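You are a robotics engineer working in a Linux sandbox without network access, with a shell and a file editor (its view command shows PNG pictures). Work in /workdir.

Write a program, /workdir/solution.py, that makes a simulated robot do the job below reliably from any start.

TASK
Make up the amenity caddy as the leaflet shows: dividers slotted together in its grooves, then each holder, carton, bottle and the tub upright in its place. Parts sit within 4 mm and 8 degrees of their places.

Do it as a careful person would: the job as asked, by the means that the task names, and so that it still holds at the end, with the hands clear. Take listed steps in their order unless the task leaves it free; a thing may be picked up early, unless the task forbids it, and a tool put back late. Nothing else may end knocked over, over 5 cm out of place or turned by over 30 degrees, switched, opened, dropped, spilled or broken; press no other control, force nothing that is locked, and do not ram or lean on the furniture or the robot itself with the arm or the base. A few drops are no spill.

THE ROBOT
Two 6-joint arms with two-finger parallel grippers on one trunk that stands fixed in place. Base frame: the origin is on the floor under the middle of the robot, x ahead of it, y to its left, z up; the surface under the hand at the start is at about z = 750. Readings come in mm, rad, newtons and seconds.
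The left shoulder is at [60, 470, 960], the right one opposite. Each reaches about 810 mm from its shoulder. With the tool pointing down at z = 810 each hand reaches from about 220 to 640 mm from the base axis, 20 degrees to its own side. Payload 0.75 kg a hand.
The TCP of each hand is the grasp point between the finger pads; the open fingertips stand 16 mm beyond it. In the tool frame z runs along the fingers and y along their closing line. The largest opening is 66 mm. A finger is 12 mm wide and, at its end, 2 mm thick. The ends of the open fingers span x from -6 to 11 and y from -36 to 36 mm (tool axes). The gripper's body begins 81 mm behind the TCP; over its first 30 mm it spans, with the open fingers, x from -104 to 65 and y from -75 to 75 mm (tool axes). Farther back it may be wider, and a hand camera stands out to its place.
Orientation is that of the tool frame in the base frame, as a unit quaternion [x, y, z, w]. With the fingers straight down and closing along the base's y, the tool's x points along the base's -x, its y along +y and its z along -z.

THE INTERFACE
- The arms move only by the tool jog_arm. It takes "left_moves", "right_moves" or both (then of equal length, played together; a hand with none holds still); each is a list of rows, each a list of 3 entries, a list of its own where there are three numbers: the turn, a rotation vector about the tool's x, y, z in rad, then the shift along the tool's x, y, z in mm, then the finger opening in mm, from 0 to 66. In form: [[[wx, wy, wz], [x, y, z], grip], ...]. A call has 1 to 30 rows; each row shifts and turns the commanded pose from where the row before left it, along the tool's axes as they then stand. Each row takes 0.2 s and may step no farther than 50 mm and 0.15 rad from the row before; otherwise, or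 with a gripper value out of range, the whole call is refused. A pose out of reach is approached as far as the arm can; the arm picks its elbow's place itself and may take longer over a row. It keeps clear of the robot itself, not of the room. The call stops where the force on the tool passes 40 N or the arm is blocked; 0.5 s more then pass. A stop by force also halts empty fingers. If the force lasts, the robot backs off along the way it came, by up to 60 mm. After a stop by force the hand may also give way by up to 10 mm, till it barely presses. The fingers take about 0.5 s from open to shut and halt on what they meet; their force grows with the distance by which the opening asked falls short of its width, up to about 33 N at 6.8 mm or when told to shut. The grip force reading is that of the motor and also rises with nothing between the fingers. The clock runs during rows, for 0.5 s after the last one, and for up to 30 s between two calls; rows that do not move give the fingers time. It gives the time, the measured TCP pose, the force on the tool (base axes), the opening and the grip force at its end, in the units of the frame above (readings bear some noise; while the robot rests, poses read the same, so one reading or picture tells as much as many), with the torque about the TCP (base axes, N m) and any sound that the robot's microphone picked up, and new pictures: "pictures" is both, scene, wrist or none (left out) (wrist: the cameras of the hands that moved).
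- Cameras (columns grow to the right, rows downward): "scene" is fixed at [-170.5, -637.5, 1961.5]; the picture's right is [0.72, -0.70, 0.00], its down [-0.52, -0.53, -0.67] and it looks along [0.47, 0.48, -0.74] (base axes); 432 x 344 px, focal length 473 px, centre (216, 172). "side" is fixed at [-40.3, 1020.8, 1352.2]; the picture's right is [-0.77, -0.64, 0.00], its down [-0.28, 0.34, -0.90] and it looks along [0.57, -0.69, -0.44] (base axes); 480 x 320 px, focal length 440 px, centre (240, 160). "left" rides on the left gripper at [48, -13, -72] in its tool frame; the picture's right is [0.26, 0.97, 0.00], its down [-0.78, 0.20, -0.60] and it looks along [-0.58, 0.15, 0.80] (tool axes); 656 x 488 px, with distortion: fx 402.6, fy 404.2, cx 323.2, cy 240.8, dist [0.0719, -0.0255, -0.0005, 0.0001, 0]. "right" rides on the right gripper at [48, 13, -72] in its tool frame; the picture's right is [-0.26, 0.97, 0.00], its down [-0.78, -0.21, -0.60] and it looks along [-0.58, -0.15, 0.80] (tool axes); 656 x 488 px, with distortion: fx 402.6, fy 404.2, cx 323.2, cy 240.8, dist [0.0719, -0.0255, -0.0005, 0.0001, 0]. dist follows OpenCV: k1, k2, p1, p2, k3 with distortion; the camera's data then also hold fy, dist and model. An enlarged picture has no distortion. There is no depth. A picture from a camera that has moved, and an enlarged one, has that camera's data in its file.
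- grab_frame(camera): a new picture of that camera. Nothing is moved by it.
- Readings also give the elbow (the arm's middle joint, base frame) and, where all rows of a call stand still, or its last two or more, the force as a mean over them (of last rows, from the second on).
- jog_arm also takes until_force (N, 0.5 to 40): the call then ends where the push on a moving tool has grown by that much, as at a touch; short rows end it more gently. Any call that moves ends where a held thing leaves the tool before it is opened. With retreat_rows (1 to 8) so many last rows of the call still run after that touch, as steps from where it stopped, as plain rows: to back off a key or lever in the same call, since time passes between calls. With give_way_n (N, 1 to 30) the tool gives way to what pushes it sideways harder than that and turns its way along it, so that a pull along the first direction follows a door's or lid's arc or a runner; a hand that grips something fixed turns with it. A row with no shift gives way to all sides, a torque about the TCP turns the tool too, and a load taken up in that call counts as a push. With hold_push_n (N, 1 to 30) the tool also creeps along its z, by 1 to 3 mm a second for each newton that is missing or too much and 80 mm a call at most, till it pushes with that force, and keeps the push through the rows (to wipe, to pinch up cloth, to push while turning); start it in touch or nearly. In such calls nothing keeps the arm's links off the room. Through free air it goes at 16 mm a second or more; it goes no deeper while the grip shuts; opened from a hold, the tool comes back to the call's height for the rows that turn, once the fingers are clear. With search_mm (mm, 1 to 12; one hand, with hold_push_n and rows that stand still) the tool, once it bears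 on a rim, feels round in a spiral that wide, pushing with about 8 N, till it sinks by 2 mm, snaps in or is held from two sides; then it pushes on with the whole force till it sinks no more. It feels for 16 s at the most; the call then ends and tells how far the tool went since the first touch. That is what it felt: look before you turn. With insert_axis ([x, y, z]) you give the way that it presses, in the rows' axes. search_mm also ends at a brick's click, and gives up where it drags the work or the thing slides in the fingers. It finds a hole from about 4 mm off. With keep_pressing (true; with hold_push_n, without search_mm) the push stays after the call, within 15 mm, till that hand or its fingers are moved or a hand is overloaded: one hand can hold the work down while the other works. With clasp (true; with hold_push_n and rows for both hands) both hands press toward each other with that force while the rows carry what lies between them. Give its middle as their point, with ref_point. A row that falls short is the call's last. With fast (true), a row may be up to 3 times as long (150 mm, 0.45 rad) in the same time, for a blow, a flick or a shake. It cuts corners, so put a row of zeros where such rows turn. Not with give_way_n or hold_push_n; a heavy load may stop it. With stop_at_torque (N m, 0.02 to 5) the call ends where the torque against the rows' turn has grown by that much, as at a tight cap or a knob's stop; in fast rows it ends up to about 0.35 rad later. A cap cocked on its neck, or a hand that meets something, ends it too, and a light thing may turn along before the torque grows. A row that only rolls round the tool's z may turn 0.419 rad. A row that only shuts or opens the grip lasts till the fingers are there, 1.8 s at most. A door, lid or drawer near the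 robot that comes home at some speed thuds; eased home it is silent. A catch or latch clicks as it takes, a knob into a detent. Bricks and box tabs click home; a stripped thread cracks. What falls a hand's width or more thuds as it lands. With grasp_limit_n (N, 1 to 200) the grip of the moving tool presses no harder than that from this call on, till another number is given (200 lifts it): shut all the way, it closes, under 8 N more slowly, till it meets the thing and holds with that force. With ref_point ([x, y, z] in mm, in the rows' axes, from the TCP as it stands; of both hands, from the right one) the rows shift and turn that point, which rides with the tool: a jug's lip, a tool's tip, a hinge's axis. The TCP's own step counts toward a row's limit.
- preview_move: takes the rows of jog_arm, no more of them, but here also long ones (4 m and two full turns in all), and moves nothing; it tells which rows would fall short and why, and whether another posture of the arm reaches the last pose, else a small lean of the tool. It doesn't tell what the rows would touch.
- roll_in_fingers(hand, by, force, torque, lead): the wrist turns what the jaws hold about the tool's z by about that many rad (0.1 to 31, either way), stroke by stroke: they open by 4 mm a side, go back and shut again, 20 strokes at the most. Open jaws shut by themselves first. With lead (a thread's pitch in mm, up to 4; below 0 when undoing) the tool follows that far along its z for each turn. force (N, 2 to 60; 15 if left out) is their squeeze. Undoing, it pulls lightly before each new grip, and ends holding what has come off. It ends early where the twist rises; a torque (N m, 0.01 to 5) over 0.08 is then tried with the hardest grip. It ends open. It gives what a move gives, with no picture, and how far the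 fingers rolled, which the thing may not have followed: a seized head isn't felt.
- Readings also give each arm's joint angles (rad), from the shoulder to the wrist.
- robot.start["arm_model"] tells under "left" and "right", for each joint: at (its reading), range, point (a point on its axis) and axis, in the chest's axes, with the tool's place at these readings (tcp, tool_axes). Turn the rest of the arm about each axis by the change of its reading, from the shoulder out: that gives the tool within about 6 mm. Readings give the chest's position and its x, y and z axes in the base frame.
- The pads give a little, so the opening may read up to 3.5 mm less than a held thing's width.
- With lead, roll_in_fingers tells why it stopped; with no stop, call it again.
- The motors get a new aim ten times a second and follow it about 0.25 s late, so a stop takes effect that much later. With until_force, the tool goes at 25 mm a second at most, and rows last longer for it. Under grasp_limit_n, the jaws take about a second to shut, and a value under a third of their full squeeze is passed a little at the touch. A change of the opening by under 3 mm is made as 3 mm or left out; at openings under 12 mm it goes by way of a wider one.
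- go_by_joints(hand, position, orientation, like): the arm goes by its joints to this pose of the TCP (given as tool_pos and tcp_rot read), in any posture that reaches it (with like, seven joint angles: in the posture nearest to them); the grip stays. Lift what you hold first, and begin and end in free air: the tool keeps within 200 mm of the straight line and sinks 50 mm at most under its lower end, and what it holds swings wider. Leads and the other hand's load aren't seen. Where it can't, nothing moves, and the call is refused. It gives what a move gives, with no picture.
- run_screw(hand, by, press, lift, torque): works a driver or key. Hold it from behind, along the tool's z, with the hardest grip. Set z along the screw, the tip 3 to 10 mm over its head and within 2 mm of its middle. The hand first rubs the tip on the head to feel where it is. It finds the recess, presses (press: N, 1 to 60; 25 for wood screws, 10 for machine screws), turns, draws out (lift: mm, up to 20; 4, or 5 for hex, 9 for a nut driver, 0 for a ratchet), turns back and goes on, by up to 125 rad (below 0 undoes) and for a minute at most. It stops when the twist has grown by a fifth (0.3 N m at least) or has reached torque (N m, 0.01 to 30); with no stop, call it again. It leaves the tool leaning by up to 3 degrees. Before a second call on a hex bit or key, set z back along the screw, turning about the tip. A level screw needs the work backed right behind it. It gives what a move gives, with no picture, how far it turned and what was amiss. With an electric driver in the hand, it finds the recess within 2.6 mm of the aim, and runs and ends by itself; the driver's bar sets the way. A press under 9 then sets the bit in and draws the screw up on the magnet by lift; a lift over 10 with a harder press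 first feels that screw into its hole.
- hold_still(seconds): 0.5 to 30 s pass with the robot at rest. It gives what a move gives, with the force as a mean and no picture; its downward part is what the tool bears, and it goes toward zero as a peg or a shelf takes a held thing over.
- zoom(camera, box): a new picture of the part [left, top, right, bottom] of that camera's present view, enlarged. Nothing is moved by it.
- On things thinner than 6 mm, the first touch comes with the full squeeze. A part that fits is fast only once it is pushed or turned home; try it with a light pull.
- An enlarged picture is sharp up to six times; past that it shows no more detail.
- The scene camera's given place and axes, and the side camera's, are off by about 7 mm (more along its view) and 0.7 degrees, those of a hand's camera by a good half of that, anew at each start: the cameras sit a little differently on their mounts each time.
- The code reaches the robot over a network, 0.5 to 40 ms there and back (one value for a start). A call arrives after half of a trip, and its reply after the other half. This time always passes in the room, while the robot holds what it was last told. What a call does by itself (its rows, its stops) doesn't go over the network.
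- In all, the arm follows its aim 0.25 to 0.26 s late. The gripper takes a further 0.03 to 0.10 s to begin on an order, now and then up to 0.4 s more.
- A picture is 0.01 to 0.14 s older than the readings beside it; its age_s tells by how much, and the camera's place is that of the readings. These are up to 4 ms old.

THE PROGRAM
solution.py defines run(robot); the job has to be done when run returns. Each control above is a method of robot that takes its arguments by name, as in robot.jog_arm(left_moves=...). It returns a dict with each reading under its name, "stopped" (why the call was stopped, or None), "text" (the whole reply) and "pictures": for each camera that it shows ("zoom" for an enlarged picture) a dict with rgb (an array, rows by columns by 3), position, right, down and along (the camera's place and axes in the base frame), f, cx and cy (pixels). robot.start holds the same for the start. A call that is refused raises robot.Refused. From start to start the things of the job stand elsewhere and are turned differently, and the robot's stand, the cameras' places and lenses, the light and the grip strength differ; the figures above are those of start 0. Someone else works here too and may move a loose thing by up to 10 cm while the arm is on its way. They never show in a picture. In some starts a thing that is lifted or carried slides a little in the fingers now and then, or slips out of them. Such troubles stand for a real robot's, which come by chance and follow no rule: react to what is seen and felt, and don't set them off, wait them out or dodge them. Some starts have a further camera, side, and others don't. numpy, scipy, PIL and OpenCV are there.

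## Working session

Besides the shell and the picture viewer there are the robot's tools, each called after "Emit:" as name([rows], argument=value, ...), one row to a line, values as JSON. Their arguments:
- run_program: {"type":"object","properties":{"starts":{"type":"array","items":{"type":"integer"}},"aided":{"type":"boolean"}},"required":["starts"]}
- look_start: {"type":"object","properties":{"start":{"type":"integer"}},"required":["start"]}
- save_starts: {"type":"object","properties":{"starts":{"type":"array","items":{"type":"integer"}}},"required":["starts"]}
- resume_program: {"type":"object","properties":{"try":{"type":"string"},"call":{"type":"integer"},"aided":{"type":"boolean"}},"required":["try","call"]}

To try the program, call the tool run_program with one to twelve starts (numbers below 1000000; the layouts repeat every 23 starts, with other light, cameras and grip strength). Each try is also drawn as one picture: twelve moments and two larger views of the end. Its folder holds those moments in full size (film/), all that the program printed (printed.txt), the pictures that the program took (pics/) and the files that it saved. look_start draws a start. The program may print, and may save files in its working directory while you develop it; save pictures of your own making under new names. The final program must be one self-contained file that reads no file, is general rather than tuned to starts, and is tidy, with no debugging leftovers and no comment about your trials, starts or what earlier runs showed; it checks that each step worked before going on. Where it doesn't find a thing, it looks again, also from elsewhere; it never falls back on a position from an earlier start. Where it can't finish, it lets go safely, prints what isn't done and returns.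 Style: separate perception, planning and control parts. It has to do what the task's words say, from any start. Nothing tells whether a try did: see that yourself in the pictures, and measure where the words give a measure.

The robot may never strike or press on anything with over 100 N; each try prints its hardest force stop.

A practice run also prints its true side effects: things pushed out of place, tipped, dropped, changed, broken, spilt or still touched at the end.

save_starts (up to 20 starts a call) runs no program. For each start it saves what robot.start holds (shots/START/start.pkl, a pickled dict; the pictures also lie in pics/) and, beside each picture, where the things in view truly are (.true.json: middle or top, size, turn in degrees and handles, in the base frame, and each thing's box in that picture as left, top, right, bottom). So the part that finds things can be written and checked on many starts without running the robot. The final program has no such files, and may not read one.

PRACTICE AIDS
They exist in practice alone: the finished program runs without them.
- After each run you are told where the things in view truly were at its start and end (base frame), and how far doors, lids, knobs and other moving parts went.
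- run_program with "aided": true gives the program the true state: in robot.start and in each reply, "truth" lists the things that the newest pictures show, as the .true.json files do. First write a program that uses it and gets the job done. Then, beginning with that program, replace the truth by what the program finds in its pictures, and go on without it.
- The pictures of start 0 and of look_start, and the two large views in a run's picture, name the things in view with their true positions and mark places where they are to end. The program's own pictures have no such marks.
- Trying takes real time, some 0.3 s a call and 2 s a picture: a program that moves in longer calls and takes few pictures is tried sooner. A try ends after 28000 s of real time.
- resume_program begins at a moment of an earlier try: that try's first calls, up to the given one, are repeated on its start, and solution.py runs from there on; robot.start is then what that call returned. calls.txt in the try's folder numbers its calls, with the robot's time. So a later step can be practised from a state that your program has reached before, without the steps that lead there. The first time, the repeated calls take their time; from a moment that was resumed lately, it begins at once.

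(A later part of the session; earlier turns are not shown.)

Emit:
run_program(starts=[179,180,181,182,183,184,185,186,187,188,189,190])

```text
start 179: the program ran to its end; ended at 770 s after 538 calls; force stops 0; side effects: none; picture: runs/029_start179/film.png
truly, at the start (base frame, mm): amenity caddy middle [531.0, -69.0, 772.0], turned -85.0 degrees; long divider middle [462.0, 240.0, 772.0], turned -90.0 degrees; short divider middle [402.0, 308.0, 772.0], turned -90.0 degrees; short divider middle [402.0, 172.0, 772.0], turned -90.0 degrees; bottle holder middle [542.0, 300.0, 779.0], turned -90.0 degrees; bottle holder middle [542.0, 180.0, 779.0], turned -90.0 degrees; orange shampoo bottle middle [550.0, -374.0, 802.0], turned -90.0 degrees; white conditioner bottle middle [489.0, -335.0, 802.0], turned -127.0 degrees; green shower gel bottle middle [550.0, -432.0, 802.0], turned -90.0 degrees; pink lotion bottle middle [550.0, -316.0, 802.0], turned -90.0 degrees; blue dental kit carton middle [412.0, -400.0, 789.0], turned -90.0 degrees; yellow shower cap carton middle [412.0, -290.0, 789.0], turned -90.0 degrees; purple soap carton middle [494.0, -262.0, 786.0], turned 111.0 degrees; teal cotton pad tub middle [480.0, -400.0, 792.0], turned -90.0 degrees; fittings tray middle [480.0, 240.0, 759.0], turned -90.0 degrees; toiletries tray middle [480.0, -345.0, 755.0], turned -90.0 degrees
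truly, at the end (base frame, mm): amenity caddy middle [519.0, -66.0, 772.0], turned -88.0 degrees; long divider middle [509.0, -67.0, 777.0], turned -88.0 degrees; short divider middle [517.0, -37.0, 777.0], turned 2.0 degrees; short divider middle [521.0, -124.0, 777.0], turned 2.0 degrees; bottle holder middle [541.0, -80.0, 784.0], turned -88.0 degrees; bottle holder middle [536.0, 10.0, 784.0], turned -88.0 degrees; orange shampoo bottle middle [536.0, 30.0, 813.0], turned 0.0 degrees; white conditioner bottle middle [537.0, -10.0, 813.0], turned -111.0 degrees; green shower gel bottle middle [540.0, -60.0, 813.0], turned -27.0 degrees; pink lotion bottle middle [542.0, -99.0, 813.0], turned -43.0 degrees; blue dental kit carton middle [487.0, 6.0, 794.0], turned -87.0 degrees; yellow shower cap carton middle [492.0, -81.0, 794.0], turned -88.0 degrees; purple soap carton middle [494.0, -157.0, 791.0], turned 92.0 degrees; teal cotton pad tub middle [544.0, -154.0, 797.0], turned -133.0 degrees; toiletries tray middle [480.0, -345.0, 755.0], turned -90.0 degrees; fittings tray middle [479.0, 240.0, 759.0], turned -90.0 degrees
calls 538 pics 195 sim 770s real 2163s cpu 74s

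start 180: the program ran to its end; ended at 246 s after 138 calls; force stops 0; side effects: none; picture: runs/029_start180/film.png
truly, at the start (base frame, mm): amenity caddy middle [558.0, 147.0, 772.0], turned -97.0 degrees; long divider middle [512.0, 440.0, 772.0], turned -90.0 degrees; short divider middle [452.0, 508.0, 772.0], turned -90.0 degrees; short divider middle [452.0, 372.0, 772.0], turned -90.0 degrees; bottle holder middle [579.0, 487.0, 779.0], turned 132.0 degrees; bottle holder middle [564.0, 347.0, 779.0], turned -93.0 degrees; orange shampoo bottle middle [600.0, -174.0, 802.0], turned -90.0 degrees; white conditioner bottle middle [600.0, -58.0, 802.0], turned -90.0 degrees; green shower gel bottle middle [600.0, -232.0, 802.0], turned -90.0 degrees; pink lotion bottle middle [539.0, -138.0, 802.0], turned 8.0 degrees; blue dental kit carton middle [462.0, -200.0, 789.0], turned -90.0 degrees; yellow shower cap carton middle [462.0, -90.0, 789.0], turned -90.0 degrees; purple soap carton middle [527.0, -55.0, 786.0], turned 50.0 degrees; teal cotton pad tub middle [530.0, -200.0, 792.0], turned -90.0 degrees; toiletries tray middle [530.0, -145.0, 755.0], turned -90.0 degrees; fittings tray middle [530.0, 440.0, 759.0], turned -90.0 degrees
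truly, at the end (base frame, mm): amenity caddy middle [308.0, 4.0, 772.0], turned -89.0 degrees; long divider middle [512.0, 440.0, 772.0], turned -90.0 degrees; short divider middle [452.0, 508.0, 772.0], turned -90.0 degrees; short divider middle [452.0, 372.0, 772.0], turned -90.0 degrees; bottle holder middle [579.0, 487.0, 779.0], turned 132.0 degrees; bottle holder middle [564.0, 347.0, 779.0], turned -93.0 degrees; orange shampoo bottle middle [600.0, -174.0, 802.0], turned -90.0 degrees; white conditioner bottle middle [600.0, -58.0, 802.0], turned -90.0 degrees; green shower gel bottle middle [600.0, -232.0, 802.0], turned -90.0 degrees; pink lotion bottle middle [539.0, -138.0, 802.0], turned 8.0 degrees; blue dental kit carton middle [462.0, -200.0, 789.0], turned -90.0 degrees; yellow shower cap carton middle [462.0, -90.0, 789.0], turned -90.0 degrees; purple soap carton middle [527.0, -55.0, 786.0], turned 50.0 degrees; teal cotton pad tub middle [530.0, -200.0, 792.0], turned -90.0 degrees; fittings tray middle [530.0, 440.0, 759.0], turned -90.0 degrees; folded teal t-shirt middle [555.0, -448.0, 781.0], turned -89.0 degrees
Not done: could not pick up the long divider. Parts not in their places: long divider, first short divider, second short divider, first holder, second holder, tub, soap, shower cap, dental kit, shampoo, conditioner, shower gel, lotion
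calls 138 pics 35 sim 246s real 502s cpu 25s

start 181: the program ran to its end; ended at 758 s after 543 calls; force stops 0; side effects: none; picture: runs/029_start181/film.png
truly, at the start (base frame, mm): amenity caddy middle [493.0, 91.0, 772.0], turned -94.0 degrees; long divider middle [468.0, 397.0, 772.0], turned -91.0 degrees; short divider middle [410.0, 466.0, 772.0], turned -91.0 degrees; short divider middle [407.0, 330.0, 772.0], turned -91.0 degrees; bottle holder middle [556.0, 472.0, 779.0], turned -122.0 degrees; bottle holder middle [532.0, 353.0, 779.0], turned -137.0 degrees; orange shampoo bottle middle [550.0, -224.0, 802.0], turned -90.0 degrees; white conditioner bottle middle [550.0, -108.0, 802.0], turned -90.0 degrees; green shower gel bottle middle [550.0, -282.0, 802.0], turned -90.0 degrees; pink lotion bottle middle [550.0, -166.0, 802.0], turned -90.0 degrees; blue dental kit carton middle [412.0, -250.0, 789.0], turned -90.0 degrees; yellow shower cap carton middle [412.0, -140.0, 789.0], turned -90.0 degrees; purple soap carton middle [488.0, -170.0, 786.0], turned 76.0 degrees; teal cotton pad tub middle [480.0, -250.0, 792.0], turned -90.0 degrees; toiletries tray middle [480.0, -195.0, 755.0], turned -90.0 degrees
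truly, at the end (base frame, mm): amenity caddy middle [482.0, 87.0, 772.0], turned -91.0 degrees; long divider middle [473.0, 87.0, 777.0], turned -91.0 degrees; short divider middle [481.0, 29.0, 777.0], turned -1.0 degrees; short divider middle [483.0, 117.0, 777.0], turned 0.0 degrees; bottle holder middle [503.0, 75.0, 784.0], turned 90.0 degrees; bottle holder middle [504.0, 161.0, 784.0], turned 90.0 degrees; orange shampoo bottle middle [505.0, 182.0, 813.0], turned -1.0 degrees; white conditioner bottle middle [504.0, 142.0, 813.0], turned -1.0 degrees; green shower gel bottle middle [504.0, 94.0, 813.0], turned -55.0 degrees; pink lotion bottle middle [503.0, 56.0, 813.0], turned -47.0 degrees; blue dental kit carton middle [455.0, 162.0, 794.0], turned -90.0 degrees; yellow shower cap carton middle [453.0, 73.0, 794.0], turned -90.0 degrees; purple soap carton middle [452.0, 0.0, 791.0], turned 89.0 degrees; teal cotton pad tub middle [501.0, 0.0, 797.0], turned -43.0 degrees; fittings tray middle [485.0, 396.0, 759.0], turned -91.0 degrees; toiletries tray middle [480.0, -195.0, 755.0], turned -90.0 degrees
calls 543 pics 196 sim 758s real 2046s cpu 70s

start 182: the program ran to its end; ended at 798 s after 559 calls; force stops 0; side effects: none; picture: runs/029_start182/film.png
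truly, at the start (base frame, mm): amenity caddy middle [500.0, 44.0, 772.0], turned -100.0 degrees; long divider middle [462.0, 340.0, 772.0], turned -90.0 degrees; short divider middle [402.0, 408.0, 772.0], turned -90.0 degrees; short divider middle [402.0, 272.0, 772.0], turned -90.0 degrees; bottle holder middle [525.0, 390.0, 779.0], turned 64.0 degrees; bottle holder middle [542.0, 280.0, 779.0], turned -90.0 degrees; orange shampoo bottle middle [558.0, -289.0, 802.0], turned -88.0 degrees; white conditioner bottle middle [555.0, -173.0, 802.0], turned -88.0 degrees; green shower gel bottle middle [560.0, -347.0, 802.0], turned -88.0 degrees; pink lotion bottle middle [557.0, -231.0, 802.0], turned -88.0 degrees; blue dental kit carton middle [421.0, -319.0, 789.0], turned -88.0 degrees; yellow shower cap carton middle [418.0, -209.0, 789.0], turned -88.0 degrees; purple soap carton middle [486.0, -202.0, 786.0], turned -88.0 degrees; teal cotton pad tub middle [494.0, -283.0, 792.0], turned 63.0 degrees; toiletries tray middle [487.0, -262.0, 755.0], turned -88.0 degrees; folded teal t-shirt middle [505.0, -548.0, 781.0], turned -89.0 degrees
truly, at the end (base frame, mm): amenity caddy middle [487.0, 38.0, 772.0], turned -92.0 degrees; long divider middle [477.0, 38.0, 777.0], turned -92.0 degrees; short divider middle [488.0, 67.0, 777.0], turned -2.0 degrees; short divider middle [485.0, -20.0, 777.0], turned -2.0 degrees; bottle holder middle [508.0, 22.0, 784.0], turned -92.0 degrees; bottle holder middle [510.0, 113.0, 784.0], turned -92.0 degrees; orange shampoo bottle middle [511.0, 132.0, 813.0], turned -15.0 degrees; white conditioner bottle middle [509.0, 93.0, 813.0], turned 2.0 degrees; green shower gel bottle middle [508.0, 41.0, 813.0], turned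 -45.0 degrees; pink lotion bottle middle [508.0, 3.0, 813.0], turned -59.0 degrees; blue dental kit carton middle [461.0, 113.0, 794.0], turned -92.0 degrees; yellow shower cap carton middle [458.0, 25.0, 794.0], turned -92.0 degrees; purple soap carton middle [454.0, -51.0, 791.0], turned -92.0 degrees; teal cotton pad tub middle [505.0, -52.0, 797.0], turned 88.0 degrees; fittings tray middle [476.0, 340.0, 759.0], turned -91.0 degrees; toiletries tray middle [487.0, -262.0, 755.0], turned -88.0 degrees
calls 559 pics 198 sim 798s real 2147s cpu 70s

start 183: the program ran to its end; ended at 724 s after 514 calls; force stops 0; side effects: none; picture: runs/029_start183/film.png
truly, at the start (base frame, mm): amenity caddy middle [533.0, 35.0, 772.0], turned -96.0 degrees; long divider middle [462.0, 340.0, 772.0], turned -90.0 degrees; short divider middle [402.0, 408.0, 772.0], turned -90.0 degrees; short divider middle [402.0, 272.0, 772.0], turned -90.0 degrees; bottle holder middle [523.0, 411.0, 779.0], turned -179.0 degrees; bottle holder middle [542.0, 280.0, 779.0], turned -90.0 degrees; orange shampoo bottle middle [550.0, -274.0, 802.0], turned -90.0 degrees; white conditioner bottle middle [550.0, -158.0, 802.0], turned -90.0 degrees; green shower gel bottle middle [550.0, -332.0, 802.0], turned -90.0 degrees; pink lotion bottle middle [550.0, -216.0, 802.0], turned -90.0 degrees; blue dental kit carton middle [412.0, -300.0, 789.0], turned -90.0 degrees; yellow shower cap carton middle [412.0, -190.0, 789.0], turned -90.0 degrees; purple soap carton middle [480.0, -185.0, 786.0], turned -90.0 degrees; teal cotton pad tub middle [480.0, -300.0, 792.0], turned -90.0 degrees; fittings tray middle [480.0, 340.0, 759.0], turned -90.0 degrees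; toiletries tray middle [480.0, -245.0, 755.0], turned -90.0 degrees
truly, at the end (base frame, mm): amenity caddy middle [520.0, 30.0, 772.0], turned -91.0 degrees; long divider middle [510.0, 30.0, 777.0], turned -91.0 degrees; short divider middle [519.0, -27.0, 777.0], turned -1.0 degrees; short divider middle [521.0, 60.0, 777.0], turned -1.0 degrees; bottle holder middle [541.0, 16.0, 784.0], turned 89.0 degrees; bottle holder middle [542.0, 102.0, 784.0], turned -91.0 degrees; orange shampoo bottle middle [542.0, 121.0, 813.0], turned 0.0 degrees; white conditioner bottle middle [541.0, 82.0, 813.0], turned -2.0 degrees; green shower gel bottle middle [541.0, 35.0, 813.0], turned -47.0 degrees; pink lotion bottle middle [540.0, -3.0, 813.0], turned -61.0 degrees; blue dental kit carton middle [491.0, 103.0, 794.0], turned -91.0 degrees; yellow shower cap carton middle [491.0, 17.0, 794.0], turned -91.0 degrees; purple soap carton middle [488.0, -57.0, 791.0], turned -92.0 degrees; teal cotton pad tub middle [539.0, -59.0, 797.0], turned -49.0 degrees; fittings tray middle [482.0, 340.0, 759.0], turned -90.0 degrees; toiletries tray middle [480.0, -245.0, 755.0], turned -90.0 degrees
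calls 514 pics 188 sim 724s real 1925s cpu 66s

start 184: the program ran to its end; ended at 780 s after 549 calls; force stops 0; side effects: none; picture: runs/029_start184/film.png
truly, at the start (base frame, mm): amenity caddy middle [527.0, -12.0, 772.0], turned -96.0 degrees; long divider middle [462.0, 290.0, 772.0], turned -90.0 degrees; short divider middle [402.0, 358.0, 772.0], turned -90.0 degrees; short divider middle [402.0, 222.0, 772.0], turned -90.0 degrees; bottle holder middle [542.0, 350.0, 779.0], turned -90.0 degrees; bottle holder middle [526.0, 237.0, 779.0], turned 66.0 degrees; orange shampoo bottle middle [557.0, -324.0, 802.0], turned -89.0 degrees; white conditioner bottle middle [554.0, -208.0, 802.0], turned -89.0 degrees; green shower gel bottle middle [559.0, -382.0, 802.0], turned -89.0 degrees; pink lotion bottle middle [556.0, -266.0, 802.0], turned -89.0 degrees; blue dental kit carton middle [420.0, -353.0, 789.0], turned -89.0 degrees; yellow shower cap carton middle [417.0, -243.0, 789.0], turned -89.0 degrees; purple soap carton middle [485.0, -237.0, 786.0], turned -89.0 degrees; teal cotton pad tub middle [492.0, -323.0, 792.0], turned 68.0 degrees; toiletries tray middle [487.0, -296.0, 755.0], turned -89.0 degrees; fittings tray middle [480.0, 290.0, 759.0], turned -90.0 degrees
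truly, at the end (base frame, mm): amenity caddy middle [513.0, -17.0, 772.0], turned -89.0 degrees; long divider middle [502.0, -17.0, 777.0], turned -89.0 degrees; short divider middle [512.0, 12.0, 777.0], turned 1.0 degrees; short divider middle [513.0, -76.0, 777.0], turned 1.0 degrees; bottle holder middle [534.0, -31.0, 784.0], turned -89.0 degrees; bottle holder middle [533.0, 56.0, 784.0], turned -89.0 degrees; orange shampoo bottle middle [533.0, 76.0, 813.0], turned -28.0 degrees; white conditioner bottle middle [534.0, 37.0, 813.0], turned -42.0 degrees; green shower gel bottle middle [534.0, -10.0, 813.0], turned -42.0 degrees; pink lotion bottle middle [535.0, -49.0, 813.0], turned -46.0 degrees; blue dental kit carton middle [481.0, 56.0, 794.0], turned -89.0 degrees; yellow shower cap carton middle [484.0, -31.0, 794.0], turned -89.0 degrees; purple soap carton middle [484.0, -105.0, 791.0], turned -90.0 degrees; teal cotton pad tub middle [535.0, -104.0, 797.0], turned 114.0 degrees; toiletries tray middle [487.0, -296.0, 755.0], turned -89.0 degrees; fittings tray middle [480.0, 290.0, 759.0], turned -90.0 degrees
calls 549 pics 201 sim 780s real 2127s cpu 71s

start 185: the program ran to its end; ended at 807 s after 570 calls; force stops 0; side effects: none; picture: runs/029_start185/film.png
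truly, at the start (base frame, mm): amenity caddy middle [524.0, 47.0, 772.0], turned -98.0 degrees; long divider middle [462.0, 340.0, 772.0], turned -90.0 degrees; short divider middle [402.0, 408.0, 772.0], turned -90.0 degrees; short divider middle [402.0, 272.0, 772.0], turned -90.0 degrees; bottle holder middle [542.0, 400.0, 779.0], turned -90.0 degrees; bottle holder middle [563.0, 256.0, 779.0], turned -87.0 degrees; orange shampoo bottle middle [487.0, -240.0, 802.0], turned -53.0 degrees; white conditioner bottle middle [550.0, -158.0, 802.0], turned -90.0 degrees; green shower gel bottle middle [547.0, -302.0, 802.0], turned -66.0 degrees; pink lotion bottle middle [550.0, -216.0, 802.0], turned -90.0 degrees; blue dental kit carton middle [412.0, -300.0, 789.0], turned -90.0 degrees; yellow shower cap carton middle [412.0, -190.0, 789.0], turned -90.0 degrees; purple soap carton middle [472.0, -167.0, 786.0], turned -66.0 degrees; teal cotton pad tub middle [480.0, -300.0, 792.0], turned -90.0 degrees; toiletries tray middle [480.0, -245.0, 755.0], turned -90.0 degrees; folded teal t-shirt middle [505.0, -548.0, 781.0], turned -89.0 degrees
truly, at the end (base frame, mm): amenity caddy middle [509.0, 32.0, 772.0], turned -92.0 degrees; long divider middle [499.0, 32.0, 777.0], turned -92.0 degrees; short divider middle [510.0, 61.0, 777.0], turned -2.0 degrees; short divider middle [507.0, -26.0, 777.0], turned -2.0 degrees; bottle holder middle [530.0, 17.0, 784.0], turned -92.0 degrees; bottle holder middle [532.0, 104.0, 784.0], turned 89.0 degrees; orange shampoo bottle middle [533.0, 124.0, 813.0], turned 20.0 degrees; white conditioner bottle middle [532.0, 84.0, 813.0], turned -48.0 degrees; green shower gel bottle middle [531.0, 35.0, 813.0], turned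 -24.0 degrees; pink lotion bottle middle [530.0, -2.0, 813.0], turned -60.0 degrees; blue dental kit carton middle [483.0, 107.0, 794.0], turned -92.0 degrees; yellow shower cap carton middle [480.0, 17.0, 794.0], turned -92.0 degrees; purple soap carton middle [476.0, -55.0, 791.0], turned -93.0 degrees; teal cotton pad tub middle [526.0, -58.0, 797.0], turned -76.0 degrees; fittings tray middle [479.0, 340.0, 759.0], turned -90.0 degrees; toiletries tray middle [480.0, -245.0, 755.0], turned -90.0 degrees
calls 570 pics 200 sim 807s real 2146s cpu 70s

start 186: the program ran to its end; ended at 722 s after 519 calls; force stops 0; side effects: none; picture: runs/029_start186/film.png
truly, at the start (base frame, mm): amenity caddy middle [522.0, 29.0, 772.0], turned -87.0 degrees; long divider middle [467.0, 344.0, 772.0], turned -92.0 degrees; short divider middle [409.0, 414.0, 772.0], turned -92.0 degrees; short divider middle [405.0, 278.0, 772.0], turned -92.0 degrees; bottle holder middle [528.0, 427.0, 779.0], turned -118.0 degrees; bottle holder middle [545.0, 282.0, 779.0], turned -92.0 degrees; orange shampoo bottle middle [556.0, -274.0, 802.0], turned -2.0 degrees; white conditioner bottle middle [558.0, -178.0, 802.0], turned -91.0 degrees; green shower gel bottle middle [554.0, -352.0, 802.0], turned -91.0 degrees; pink lotion bottle middle [498.0, -176.0, 802.0], turned -117.0 degrees; blue dental kit carton middle [416.0, -316.0, 789.0], turned -91.0 degrees; yellow shower cap carton middle [419.0, -206.0, 789.0], turned -91.0 degrees; purple soap carton middle [497.0, -247.0, 786.0], turned 72.0 degrees; teal cotton pad tub middle [484.0, -318.0, 792.0], turned -91.0 degrees; toiletries tray middle [486.0, -263.0, 755.0], turned -91.0 degrees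; folded teal t-shirt middle [505.0, -548.0, 781.0], turned -89.0 degrees
truly, at the end (base frame, mm): amenity caddy middle [513.0, 18.0, 772.0], turned -90.0 degrees; long divider middle [503.0, 18.0, 777.0], turned -91.0 degrees; short divider middle [513.0, 48.0, 777.0], turned 0.0 degrees; short divider middle [512.0, -40.0, 777.0], turned 0.0 degrees; bottle holder middle [534.0, 2.0, 784.0], turned 89.0 degrees; bottle holder middle [534.0, 92.0, 784.0], turned -91.0 degrees; orange shampoo bottle middle [535.0, 111.0, 813.0], turned 74.0 degrees; white conditioner bottle middle [534.0, 74.0, 813.0], turned -108.0 degrees; green shower gel bottle middle [535.0, 22.0, 813.0], turned -61.0 degrees; pink lotion bottle middle [534.0, -16.0, 813.0], turned -89.0 degrees; blue dental kit carton middle [485.0, 90.0, 794.0], turned -91.0 degrees; yellow shower cap carton middle [484.0, 4.0, 794.0], turned -91.0 degrees; purple soap carton middle [482.0, -69.0, 791.0], turned -92.0 degrees; teal cotton pad tub middle [534.0, -71.0, 797.0], turned -63.0 degrees; fittings tray middle [484.0, 344.0, 759.0], turned -91.0 degrees; toiletries tray middle [486.0, -263.0, 755.0], turned -91.0 degrees
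calls 519 pics 187 sim 722s real 1921s cpu 61s

start 187: the program ran to its end; ended at 800 s after 553 calls; force stops 0; side effects: none; picture: runs/029_start187/film.png
truly, at the start (base frame, mm): amenity caddy middle [526.0, -13.0, 772.0], turned 90.0 degrees; long divider middle [466.0, 291.0, 772.0], turned -89.0 degrees; short divider middle [405.0, 358.0, 772.0], turned -89.0 degrees; short divider middle [408.0, 222.0, 772.0], turned -89.0 degrees; bottle holder middle [530.0, 350.0, 779.0], turned -98.0 degrees; bottle holder middle [547.0, 232.0, 779.0], turned -89.0 degrees; orange shampoo bottle middle [550.0, -324.0, 802.0], turned -90.0 degrees; white conditioner bottle middle [550.0, -208.0, 802.0], turned -90.0 degrees; green shower gel bottle middle [550.0, -382.0, 802.0], turned -90.0 degrees; pink lotion bottle middle [550.0, -266.0, 802.0], turned -90.0 degrees; blue dental kit carton middle [412.0, -350.0, 789.0], turned -90.0 degrees; yellow shower cap carton middle [412.0, -240.0, 789.0], turned -90.0 degrees; purple soap carton middle [472.0, -227.0, 786.0], turned -138.0 degrees; teal cotton pad tub middle [480.0, -350.0, 792.0], turned -90.0 degrees; toiletries tray middle [480.0, -295.0, 755.0], turned -90.0 degrees; fittings tray middle [484.0, 291.0, 759.0], turned -89.0 degrees
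truly, at the end (base frame, mm): amenity caddy middle [508.0, -5.0, 772.0], turned 91.0 degrees; long divider middle [518.0, -4.0, 777.0], turned 91.0 degrees; short divider middle [508.0, -35.0, 777.0], turned -179.0 degrees; short divider middle [507.0, 54.0, 777.0], turned -179.0 degrees; bottle holder middle [489.0, 8.0, 784.0], turned -90.0 degrees; bottle holder middle [490.0, -80.0, 784.0], turned -90.0 degrees; orange shampoo bottle middle [491.0, -100.0, 813.0], turned -94.0 degrees; white conditioner bottle middle [491.0, -61.0, 813.0], turned -133.0 degrees; green shower gel bottle middle [489.0, -11.0, 813.0], turned -47.0 degrees; pink lotion bottle middle [489.0, 28.0, 813.0], turned -16.0 degrees; blue dental kit carton middle [538.0, -77.0, 794.0], turned -90.0 degrees; yellow shower cap carton middle [538.0, 10.0, 794.0], turned -89.0 degrees; purple soap carton middle [537.0, 86.0, 791.0], turned -89.0 degrees; teal cotton pad tub middle [485.0, 82.0, 797.0], turned -14.0 degrees; toiletries tray middle [480.0, -295.0, 755.0], turned -90.0 degrees; fittings tray middle [483.0, 291.0, 759.0], turned -89.0 degrees
calls 553 pics 196 sim 800s real 2111s cpu 72s

start 188: the program ran to its end; ended at 782 s after 554 calls; force stops 0; side effects: none; picture: runs/029_start188/film.png
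truly, at the start (base frame, mm): amenity caddy middle [533.0, 143.0, 772.0], turned -93.0 degrees; long divider middle [464.0, 435.0, 772.0], turned -90.0 degrees; short divider middle [404.0, 503.0, 772.0], turned -90.0 degrees; short divider middle [403.0, 367.0, 772.0], turned -90.0 degrees; bottle holder middle [546.0, 510.0, 779.0], turned -18.0 degrees; bottle holder middle [525.0, 394.0, 779.0], turned -100.0 degrees; orange shampoo bottle middle [550.0, -174.0, 802.0], turned -90.0 degrees; white conditioner bottle middle [550.0, -58.0, 802.0], turned -90.0 degrees; green shower gel bottle middle [550.0, -232.0, 802.0], turned -90.0 degrees; pink lotion bottle middle [550.0, -116.0, 802.0], turned -90.0 degrees; blue dental kit carton middle [412.0, -200.0, 789.0], turned -90.0 degrees; yellow shower cap carton middle [412.0, -90.0, 789.0], turned -90.0 degrees; purple soap carton middle [487.0, -65.0, 786.0], turned -139.0 degrees; teal cotton pad tub middle [472.0, -151.0, 792.0], turned -11.0 degrees; toiletries tray middle [480.0, -145.0, 755.0], turned -90.0 degrees; folded teal t-shirt middle [505.0, -448.0, 781.0], turned -89.0 degrees
truly, at the end (base frame, mm): amenity caddy middle [533.0, 136.0, 772.0], turned -90.0 degrees; long divider middle [523.0, 136.0, 777.0], turned -90.0 degrees; short divider middle [533.0, 78.0, 777.0], turned 0.0 degrees; short divider middle [533.0, 166.0, 777.0], turned 0.0 degrees; bottle holder middle [554.0, 122.0, 784.0], turned -90.0 degrees; bottle holder middle [554.0, 209.0, 784.0], turned -90.0 degrees; orange shampoo bottle middle [554.0, 230.0, 813.0], turned -31.0 degrees; white conditioner bottle middle [554.0, 190.0, 813.0], turned 2.0 degrees; green shower gel bottle middle [554.0, 141.0, 813.0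], turned -59.0 degrees; pink lotion bottle middle [555.0, 101.0, 813.0], turned -60.0 degrees; blue dental kit carton middle [503.0, 209.0, 794.0], turned -90.0 degrees; yellow shower cap carton middle [503.0, 120.0, 794.0], turned -90.0 degrees; purple soap carton middle [503.0, 47.0, 791.0], turned -91.0 degrees; teal cotton pad tub middle [554.0, 49.0, 797.0], turned 33.0 degrees; fittings tray middle [479.0, 435.0, 759.0], turned -90.0 degrees; folded teal t-shirt middle [505.0, -448.0, 781.0], turned -89.0 degrees
calls 554 pics 200 sim 782s real 2249s cpu 79s

start 189: the program ran to its end; ended at 790 s after 551 calls; force stops 0; side effects: none; picture: runs/029_start189/film.png
truly, at the start (base frame, mm): amenity caddy middle [514.0, -58.0, 772.0], turned -89.0 degrees; long divider middle [466.0, 239.0, 772.0], turned -90.0 degrees; short divider middle [406.0, 307.0, 772.0], turned -90.0 degrees; short divider middle [405.0, 171.0, 772.0], turned -90.0 degrees; bottle holder middle [546.0, 299.0, 779.0], turned -90.0 degrees; bottle holder middle [546.0, 179.0, 779.0], turned -90.0 degrees; orange shampoo bottle middle [550.0, -377.0, 802.0], turned -90.0 degrees; white conditioner bottle middle [511.0, -257.0, 802.0], turned -123.0 degrees; green shower gel bottle middle [550.0, -435.0, 802.0], turned -90.0 degrees; pink lotion bottle middle [551.0, -319.0, 802.0], turned -90.0 degrees; blue dental kit carton middle [412.0, -401.0, 789.0], turned -90.0 degrees; yellow shower cap carton middle [413.0, -291.0, 789.0], turned -90.0 degrees; purple soap carton middle [494.0, -318.0, 786.0], turned -6.0 degrees; teal cotton pad tub middle [480.0, -402.0, 792.0], turned -90.0 degrees; toiletries tray middle [481.0, -347.0, 755.0], turned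 -90.0 degrees; fittings tray middle [484.0, 239.0, 759.0], turned -90.0 degrees
truly, at the end (base frame, mm): amenity caddy middle [499.0, -53.0, 772.0], turned -89.0 degrees; long divider middle [488.0, -54.0, 777.0], turned -89.0 degrees; short divider middle [498.0, -24.0, 777.0], turned 1.0 degrees; short divider middle [500.0, -112.0, 777.0], turned 1.0 degrees; bottle holder middle [520.0, -68.0, 784.0], turned -89.0 degrees; bottle holder middle [517.0, 21.0, 784.0], turned -89.0 degrees; orange shampoo bottle middle [517.0, 41.0, 813.0], turned 1.0 degrees; white conditioner bottle middle [517.0, 2.0, 813.0], turned -91.0 degrees; green shower gel bottle middle [520.0, -48.0, 813.0], turned -30.0 degrees; pink lotion bottle middle [521.0, -87.0, 813.0], turned -44.0 degrees; blue dental kit carton middle [468.0, 18.0, 794.0], turned -88.0 degrees; yellow shower cap carton middle [470.0, -68.0, 794.0], turned -89.0 degrees; purple soap carton middle [470.0, -142.0, 791.0], turned 91.0 degrees; teal cotton pad tub middle [522.0, -141.0, 797.0], turned -45.0 degrees; toiletries tray middle [481.0, -347.0, 755.0], turned -90.0 degrees; fittings tray middle [482.0, 239.0, 759.0], turned -91.0 degrees
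calls 551 pics 197 sim 790s real 2192s cpu 71s

start 190: the program ran to its end; ended at 741 s after 534 calls; force stops 0; side effects: none; picture: runs/029_start190/film.png
truly, at the start (base frame, mm): amenity caddy middle [530.0, 28.0, 772.0], turned -84.0 degrees; long divider middle [462.0, 340.0, 772.0], turned -90.0 degrees; short divider middle [402.0, 408.0, 772.0], turned -90.0 degrees; short divider middle [402.0, 272.0, 772.0], turned -90.0 degrees; bottle holder middle [542.0, 400.0, 779.0], turned -90.0 degrees; bottle holder middle [542.0, 280.0, 779.0], turned -90.0 degrees; orange shampoo bottle middle [556.0, -282.0, 802.0], turned -89.0 degrees; white conditioner bottle middle [554.0, -166.0, 802.0], turned -89.0 degrees; green shower gel bottle middle [556.0, -340.0, 802.0], turned -89.0 degrees; pink lotion bottle middle [555.0, -224.0, 802.0], turned -89.0 degrees; blue dental kit carton middle [418.0, -310.0, 789.0], turned -89.0 degrees; yellow shower cap carton middle [416.0, -200.0, 789.0], turned -89.0 degrees; purple soap carton middle [484.0, -194.0, 786.0], turned -89.0 degrees; teal cotton pad tub middle [486.0, -309.0, 792.0], turned -89.0 degrees; fittings tray middle [480.0, 340.0, 759.0], turned -90.0 degrees; folded teal t-shirt middle [505.0, -548.0, 781.0], turned -89.0 degrees
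truly, at the end (base frame, mm): amenity caddy middle [521.0, 22.0, 772.0], turned -90.0 degrees; long divider middle [511.0, 22.0, 777.0], turned -90.0 degrees; short divider middle [520.0, -37.0, 777.0], turned 0.0 degrees; short divider middle [521.0, 52.0, 777.0], turned 0.0 degrees; bottle holder middle [541.0, 9.0, 784.0], turned -89.0 degrees; bottle holder middle [541.0, 95.0, 784.0], turned -88.0 degrees; orange shampoo bottle middle [540.0, 114.0, 813.0], turned -12.0 degrees; white conditioner bottle middle [542.0, 76.0, 813.0], turned -27.0 degrees; green shower gel bottle middle [541.0, 29.0, 813.0], turned -42.0 degrees; pink lotion bottle middle [541.0, -11.0, 813.0], turned -58.0 degrees; blue dental kit carton middle [493.0, 95.0, 794.0], turned -90.0 degrees; yellow shower cap carton middle [492.0, 6.0, 794.0], turned -91.0 degrees; purple soap carton middle [490.0, -65.0, 791.0], turned -92.0 degrees; teal cotton pad tub middle [540.0, -66.0, 797.0], turned -45.0 degrees; fittings tray middle [481.0, 340.0, 759.0], turned -90.0 degrees; toiletries tray middle [485.0, -254.0, 755.0], turned -89.0 degrees
calls 534 pics 194 sim 741s real 2112s cpu 71s
```

```bash
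cd /workdir && awk -F'[][ ]' '$2>=50' runs/029_start180/log.txt | cut -c1-190 | head -120; python3 dev/sum.py 029
```

```text
[50 92s]  mv r [ 306.4 -120.   841. ] miss [-0.6  0.6  3.5] [ 0.7 -0.2  0. ] F [-0.8 -0.7 -5.5] 
[50 92s] ## inspect [306.9   1.2] 330 ['right']
[51 96s]  mv r [202.7 -74.8 987.1] miss [-0.1 -1.7 -3.2] [-0.2 -0.3 -0.2] F [ 0.2 -3.  -4.5] 
[52 96s] look r right+84/63 caddy+97/398~4 totr+95/64 shca?100/11 soap? condi? lotio?
[52 96s] ## fill
[52 96s] ## install long divider
[52 96s] ## fetch long divider
[52 96s] ## take_hold long divider
[53 101s]  mv l [451.1 441.  855. ] miss [-2.7 -2.5 -0.2] [-0.5  0.2 -0.1] F [-7.1  1.2 -1. ] 
[54 101s] look l lodi+65/99~4 seshdi+61/15
[55 102s]  mv l [451.8 441.  812.9] miss [ 0.6 -3.   0.1] [-0.5  0.2 -0.1] F [ 1.8 -0.6  3.6] 
[56 102s] look l lodi+64/146~2 fitr+98/46 seshdi+59/19
[57 104s]  mv l [451.7 440.6 811. ] miss [-0.4 -2.5 -2.7] [-0.5  0.5 -0.2] F [ 9.1 -0.3 -4.1] 
[58 105s]  mv l [451.7 440.6 811. ] miss [ 0.1 -0.9  0.1] [-0.6  0.  -0. ] F [10.4 -1.  -2.7] 
[59 106s]  mv l [451.7 440.6 789. ] miss [ 0.2 -2.1  0.9] [-0.6 -0.3  0.3] F [ 1.7 -0.2  3.6] C
[60 107s]  mv l [451.7 440.6 789. ] miss [-1.2 -1.8  0.5] [-0.5  0.1  0.1] F [-6.   0.2  2. ] 
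[61 108s]  mv l [451.7 440.6 789. ] miss [-1.1 -1.4 -0.2] [-0.3  0.3 -0. ] F [-9.2  0.6  2.6] 
[62 109s]  grip l 0 -> 0.0 24.4
[63 110s]  grip l 21.40320372600047 -> 21.1 0.0
[63 110s] #FAILED take_hold
[64 112s]  mv l [451.2 439.4 838.6] miss [-0.4  0.  -1.7] [-0.1  0.1  0. ] F [-0.4 -0.4 -5.8] 
[64 112s] ## inspect [451.7 437.5] 410
[65 115s]  mv r [ 330. -330.  980.] miss [-1.1  1.6  0.2] [ 0.9 -0.   0.1] F [-0.8  0.  -2.1] 
[66 120s]  mv l [ 281.7  395.9 1052.5] miss [-2.2  3.6  1.4] [-0.5 -0.9  0.6] F [-1.6  1.4 -4.2] 
[67 120s] look l fitr+86/198~6 lodi+64/173 fishdi+80/74 seshdi+78/68 fiho+100/108 seho+98/127
[67 120s] ## take_hold long divider
[68 125s]  mv l [451.6 440.6 855. ] miss [-2.2 -1.2  2. ] [-0.5 -0.3 -0.2] F [-4.7 -0.2 -1.1] 
[69 125s] look l lodi+61/166~3 seshdi+56/21
[70 127s]  mv l [452.  440.5 813. ] miss [-0.1 -0.9 -0.5] [-0.3 -0.1 -0. ] F [1.1 0.2 3.6] 
[71 127s] look l lodi+59/208 seshdi+58/21
[72 129s]  mv l [452.  440.5 789.1] miss [ 0.2 -0.7  0.5] [-0.3 -0.3  0. ] F [ 1.8 -0.3  3.3] C
[73 130s]  grip l 0 -> 0.0 24.7
[74 131s]  grip l 22.103715908475465 -> 22.1 0.1
[74 131s] #FAILED take_hold
[75 133s]  mv l [451.1 439.7 837.9] miss [0.8 0.3 1.7] [-0.  -0.2  0.2] F [ 5.   0.4 -3.5] 
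[75 133s] ## inspect [452.  437.5] 410
[76 138s]  mv l [ 280.3  471.6 1052.5] miss [-2.9  3.  -0.9] [-0.4 -0.6  0.5] F [-0.4 -0.8 -0.5] 
[77 138s] look l fitr+87/189~8 lodi+66/172 fishdi+83/75 seshdi+70/66 fiho+96/115 seho+97/128
[77 138s] ## take_hold long divider
[78 144s]  mv l [452.2 440.4 855. ] miss [-1.2  0.6  1. ] [ 0.  -0.2  0. ] F [-4.5  0.4 -1.2] 
[79 144s] look l lodi+66/114~3 seshdi+63/29~2
[80 146s]  mv l [452.4 440.4 813.1] miss [-0.5 -1.7 -1.1] [-0.6 -0.  -0.3] F [ 1.9 -0.5  3.1] 
[81 146s] look l lodi+58/216 seshdi+61/20
[82 148s]  mv l [452.4 440.4 811.1] miss [ 1.3  0.2 -0.2] [ 0.2 -0.4  0. ] F [0.  1.  3.2] 
[83 149s]  mv l [452.4 440.4 789.1] miss [-0.4 -1.5 -0.2] [-0.2 -0.3  0.2] F [ 2.4 -0.8  3.6] C
[84 150s]  mv l [452.4 440.4 789.1] miss [-1.4 -1.3 -0.7] [-0.2  0.2 -0.3] F [-9.4  0.6  1.7] 
[85 151s]  mv l [452.4 440.4 789.1] miss [ 0.5 -0.7  0.1] [-0.1 -0.2 -0.1] F [-1.2 -0.6 -4.4] 
[86 152s]  grip l 0 -> 0.0 24.2
[87 153s]  grip l 22.05241387686283 -> 22.1 0.0
[87 153s] #FAILED take_hold
[88 155s]  mv l [454.7 440.  840.2] miss [-1.7  0.2 -1.1] [-0.1  0.1 -0.2] F [-0.4  0.7 -5.9] 
[88 155s] ## inspect [452.5 437.3] 410
[90 162s]  mv l [ 343.3  502.6 1077.9] miss [-2.7  4.5 -0.6] [ 0.  -0.3  0.9] F [-1.7 -0.7 -3.5] 
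[91 162s] look l fitr+92/192~10 lodi+74/163 fishdi+87/68 seshdi+79/68 fiho+91/135 seho+92/84 soap+98/35
[91 162s] ## take_hold long divider
[93 170s]  mv l [452.5 440.2 855.1] miss [-0.8  1.3  2.1] [ 0.1 -0.2  0.4] F [-4.5  0.4 -1. ] 
[94 170s] look l lodi+66/112~3 seshdi+56/33
[95 172s]  mv l [452.6 440.2 813.1] miss [ 0.2 -0.5  0.5] [-0.3 -0.3  0.2] F [2.  0.3 3.2] 
[96 172s] look l lodi+56/207 seshdi+58/22
[97 173s]  mv l [452.6 440.2 811.1] miss [ 0.1 -0.3 -0.9] [0.1 0.2 0.1] F [-7.9  0.1  1.8] 
[98 174s]  mv l [452.7 440.2 789.1] miss [ 0.5 -1.2  0.9] [-0.3 -0.1  0.1] F [ 1.2 -0.4  4.1] C
[99 176s]  grip l 0 -> 0.0 23.1
[100 177s]  grip l 22.007155403944353 -> 22.1 0.0
[100 177s] #FAILED take_hold
[101 178s]  mv l [452.  439.2 838.2] miss [-1.4 -0.3 -0.9] [-0.1  0.1 -0.3] F [-0.1 -0.5 -5.8] 
[101 178s] ## inspect [452.7 437.2] 410
[102 183s]  mv l [ 282.7  395.5 1052.5] miss [-0.8  5.   1.8] [-0.1 -1.   1. ] F [1.7 0.2 0. ] 
[103 183s] look l fitr+90/187~6 lodi+63/173 fishdi+76/74 seshdi+77/68 fiho+100/108 seho+99/128
[103 183s] ## take_hold long divider
[104 188s]  mv l [452.5 440.2 855.1] miss [-0.2 -0.3  3.5] [-0.1 -0.2  0.2] F [-6.4 -1.  -1. ] 
[105 188s] look l lodi+65/113~4 seshdi+61/22
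[106 190s]  mv l [452.7 440.1 813.1] miss [1.6 0.2 1.2] [ 0.2 -0.3  0.3] F [ 1.7 -0.7  4. ] 
[107 190s] look l lodi+57/204 seshdi+55/24
[108 191s]  mv l [452.7 440.1 811.1] miss [ 0.7 -0.9  1.1] [-0.2 -0.   0. ] F [1.1 0.  4.3] 
[109 192s]  mv l [452.7 440.1 789.1] miss [-0.3 -0.4  0.6] [-0.1 -0.1 -0.3] F [ 2.5 -0.3  2.8] C
[110 193s]  grip l 0 -> 0.0 22.2
[111 194s]  grip l 22.0420995940932 -> 22.1 0.0
[111 194s] #FAILED take_hold
[112 196s]  mv l [451.6 439.9 837.9] miss [-0.5  0.  -0.6] [-0.2  0.  -0.2] F [-1.2 -0.3 -7. ] 
[112 196s] ## inspect [452.8 437.1] 410
[113 202s]  mv l [ 281.1  471.2 1052.5] miss [-4.2  4.1  1.5] [-0.1 -0.4  0.7] F [-2.5 -0.6 -2.9] 
[114 202s] look l fitr+88/187~5 lodi+66/172 fishdi+83/74 seshdi+72/66 fiho+96/116 seho+97/128
[114 202s] ## take_hold long divider
[115 208s]  mv l [452.7 440.1 855.1] miss [-1.3  1.2  1.4] [ 0.  -0.1  0.3] F [-5.8  1.2 -1.2] 
[116 208s] look l lodi+64/113~3 seshdi?55/29
[117 210s]  mv l [452.9 440.1 813.1] miss [-0.7 -1.8 -0.6] [-0.3  0.2 -0. ] F [ 0.7 -0.1  3.3] 
[118 210s] look l lodi+56/147~2 seshdi+74/15
[119 211s]  mv l [453.  440.  789.1] miss [ 0.5 -0.5  0.8] [-0.1 -0.1  0. ] F [ 2.3 -0.1  3.8] C
[120 212s]  grip l 0 -> 0.0 23.8
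[121 214s]  grip l 22.028066160298863 -> 22.1 0.1
[121 214s] #FAILED take_hold
[122 215s]  mv l [451.8 439.9 837.8] miss [-0.5  0.4 -0.4] [-0.1  0.1  0.2] F [ 0.5  0.8 -5.9] 
[122 215s] ## inspect [453. 437.] 410
[124 222s]  mv l [ 343.9  502.3 1077.9] miss [-3.5  5.6  1.3] [ 0.2 -0.3  0.9] F [ 0.6 -0.6 -1. ] 
[125 222s] look l fitr+92/191~8 lodi+73/162 fishdi+89/69 seshdi+78/67 fiho+90/136 seho+91/81 soap+99/35
[125 222s] ## take_hold long divider
[127 230s]  mv l [452.9 440.  855.1] miss [-0.3  1.5  2.3] [ 0.1 -0.2  0.1] F [-0.5 -0.9 -0.3] 
[128 230s] look l lodi+64/110~3 seshdi+59/33~3
[129 232s]  mv l [453.  440.  813.1] miss [0.1 0.3 1.5] [ 0.  -0.1  0.2] F [ 1.9 -1.2  3.9] 
[130 232s] look l lodi+58/204 seshdi?46/25
[131 233s]  mv l [453.  440.  811.1] miss [-0.7  0.2 -0.4] [0.  0.1 0. ] F [2.3 0.2 4. ] 
[132 235s]  mv l [453.1 440.  789.1] miss [-0.3 -0.7 -0.2] [-0.1  0.1  0. ] F [ 0.5 -0.1  3.2] C
[133 236s]  grip l 0 -> 0.0 24.2
[134 237s]  grip l 22.025435470641582 -> 22.1 0.0
[134 237s] #FAILED take_hold
[135 239s]  mv l [453.  438.7 837.4] miss [ 0.2  0.2 -0.2] [ 0.   0.2 -0.3] F [-1.  -0.8 -5.6] 
[135 239s] ## inspect [453.1 437. ] 410
[136 243s]  mv l [ 283.1  395.3 1052.5] miss [-0.9  6.6  2.1] [-0.  -0.9  1. ] F [ 1.   0.4 -1.6] 
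[137 243s] look l fitr+89/182~8 lodi+62/172 fishdi+77/74 seshdi+78/67 fiho+99/108 seho+99/128
[137 243s] ## let_go
[138 246s]  mv l [330. 330. 980.] miss [-1.1  5.1  3.4] [ 0.1 -0.9  0.4] F [-2.2  2.5 -1.4] 
179 surv@0i8 draw@18h2i2 lodi@48 fishdi@86 seshdi@123s2 fiho@172 seho@204 tub@239 soap@272 shca@303 deki@333 shamp@366 condi@401 shge@434 lotio@466i4 push@511 770s
180 surv@0i8 draw@18h2i2 lodi@52h7i7 246s
181 surv@0i7 draw@16h2i2 lodi@48e2s2 fishdi@104 seshdi@142 fiho@185 seho@217 tub@254 soap@287 shca@316 deki@346 shamp@379 condi@411 shge@442 lotio@474i4 push@517 758s
182 surv@0i6 draw@14h2i2 lodi@47 fishdi@89 seshdi@130s2 fiho@181 seho@210 tub@240s2 soap@283 shca@316 deki@347 shamp@381 condi@416 shge@449 lotio@483i4 push@530 798s
183 surv@0i6 draw@14i1 lodi@32s1 fishdi@78 seshdi@114 fiho@155 seho@186 tub@219 soap@252 shca@282h2i1 deki@319 shamp@352 condi@384 shge@415 lotio@450i4 push@497 724s
184 surv@0i6 draw@14i1 lodi@32e3s1 fishdi@89e2 seshdi@135s3 fiho@188 seho@218 tub@251 soap@286 shca@317 deki@347e2 shamp@385 condi@420 shge@451 lotio@484i4 push@527 780s
185 surv@0i6 draw@14h2i2 lodi@49e2 fishdi@95 seshdi@138s4 fiho@200 seho@236 tub@270 soap@302 shca@333 deki@363 shamp@396 condi@428 shge@459 lotio@495i4 push@539 807s
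186 surv@0i6 draw@14h2i2 lodi@42 fishdi@84 seshdi@124 fiho@166 seho@197 tub@232 soap@265 shca@296 deki@328 shamp@361 condi@391 shge@423 lotio@458i4 push@502 722s
187 surv@0i6 draw@14i1 lodi@30s1 fishdi@74s1 seshdi@119 fiho@158 seho@193 tub@227 soap@259h4i2ST<los!app<p shca@334 deki@365 shamp@397 condi@428 shge@460 lotio@494i4 push@537 800s
188 surv@0i7<los draw@16h2i2 lodi@48e3s2 fishdi@105 seshdi@145s1 fiho@191 seho@225 tub@259 soap@291 shca@319 deki@351 shamp@383 condi@416 shge@449 lotio@483i4 push@528 782s
189 surv@0i8 draw@18h2i2 lodi@52s1 fishdi@95 seshdi@135s1 fiho@181 seho@213 tub@243 soap@279e2 shca@314 deki@345 shamp@379 condi@412 shge@445 lotio@478i4 push@524 790s
190 surv@0i6 draw@14i1 lodi@32 fishdi@74e5 seshdi@134 fiho@174 seho@207 tub@239s1 soap@277 shca@309 deki@338 shamp@373 condi@408 shge@441 lotio@474i4 push@517 741s
```

```bash
cd /workdir && awk -F'[][ ]' '$2<=18' runs/029_start180/log.txt | cut -c1-190 | grep -v " mv "; python3 dev/rep.py 029_start180 67r 67 91r 91
```

```text
[0 0s] ## survey
[1 2s] ## find ['long divider', 'first short divider', 'second short divider', 'first holder', 'second holder', 'fittings tray'] [500 330]
[1 2s] ## inspect [500. 330.] 500 ['long divider', 'first short divider', 'second short divider', 'first holder', 'second holder', 'fittings tray']
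[3 5s] look l left?76/65
[3 5s] search fiho True [546.4 349.5 755. ] 90 t0 
[3 5s] search seho False
[3 5s] search fitr True [511.  440.7 750. ] 93 t0 
[3 5s] search lodi True [432.9 438.9 755. ] 93 t0 [7.5 0.  0.  0. ]
[3 5s] search fishdi True [496.2 373.6 755. ] -87 t0 [0.7 0.  0.  0. ]
[3 5s] search seshdi False
[3 5s] ## inspect [496.9 400.8] 450 ['long divider', 'first short divider', 'second short divider', 'first holder', 'second holder', 'fittings tray']
[5 14s] look l left+88/65~10 fitr+85/203~22 lodi+66/153 fishdi+69/85 fiho+95/121~2
[5 14s] search seho True [575.4 487.5 755. ] 133 t0 
[5 14s] search seshdi True [509. 462. 755.] 91 t0 [7. 0. 0. 0.]
[5 14s] ## inspect [542.1 474.7] 450 ['long divider', 'first short divider', 'second short divider', 'first holder', 'second holder', 'fittings tray']
[7 18s] look l left+92/65 fitr+87/152~6 lodi+70/101 fishdi+83/68 seshdi+84/69 fiho+90/99 seho+97/141
[7 18s] ## inspect [519.8 133.3] 410 ['caddy'] ['left']
[9 22s] look l left?61/65 fishdi+78/50 fiho+99/102~9
[9 22s] search caddy True [559.4 149.4 750.3] -96 t0 [    0.  -1141.9     0.      0. ]
[9 22s] ## find ['tub', 'dental kit', 'shower cap', 'soap', 'shampoo', 'conditioner', 'shower gel', 'lotion', 'toiletries tray'] [ 500 -250]
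[9 22s] ## inspect [ 500. -250.] 500 ['tub', 'dental kit', 'shower cap', 'soap', 'shampoo', 'conditioner', 'shower gel', 'lotion', 'toiletries tray']
[12 29s] look r right!30/63
[12 29s] search tub True [ 529.  -209.4  755. ] 0 t0 
[12 29s] search deki True [ 458.9 -206.9  755. ] 88 t0 
[12 29s] search shca True [462.4 -96.2 755. ] 88 t0 
[12 29s] search soap False
[12 29s] search shamp True [ 597.6 -185.1  755. ] -0 t0 
[12 29s] search condi False
[12 29s] search shge True [ 595.5 -243.4  755. ] -0 t0 
[12 29s] search lotio True [ 538.2 -146.5  755. ] 0 t0 
[12 29s] search totr True [ 527.9 -154.5  750.2] 88 t1 
[12 29s] ## inspect [ 529.7 -177.2] 450 ['tub', 'dental kit', 'shower cap', 'soap', 'shampoo', 'conditioner', 'shower gel', 'lotion', 'toiletries tray']
[14 34s] look r right+83/63~6 caddy+90/56~14 totr+84/206~4 tub+83/72 deki+100/61 shca+97/54 shamp+94/51 shge+91/60 lotio+93/56
[14 34s] search soap True [529.6 -54.7 755. ] 50 t0 
[14 34s] search condi True [603.3 -57.1 755. ] -0 t0 
[14 34s] ## inspect [566.5 -55.9] 450 ['tub', 'dental kit', 'shower cap', 'soap', 'shampoo', 'conditioner', 'shower gel', 'lotion', 'toiletries tray']
[16 37s] look r right?62/63 caddy+85/202~6 totr+96/162~3 tub+85/53~2 deki+97/73 shca+100/103 soap+91/60 shamp+90/41 condi+88/53 shge? lotio+80/57
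[16 37s] ## inspect [557.8 145.1] 410 ['caddy'] ['right']
[18 40s] look r right+79/63 caddy+90/459~6 fitr+91/25 lodi? fishdi? seshdi? fiho+92/77 seho?91/12 soap+96/51~2 condi+80/43
[18 40s] ## draw_caddy_near
```

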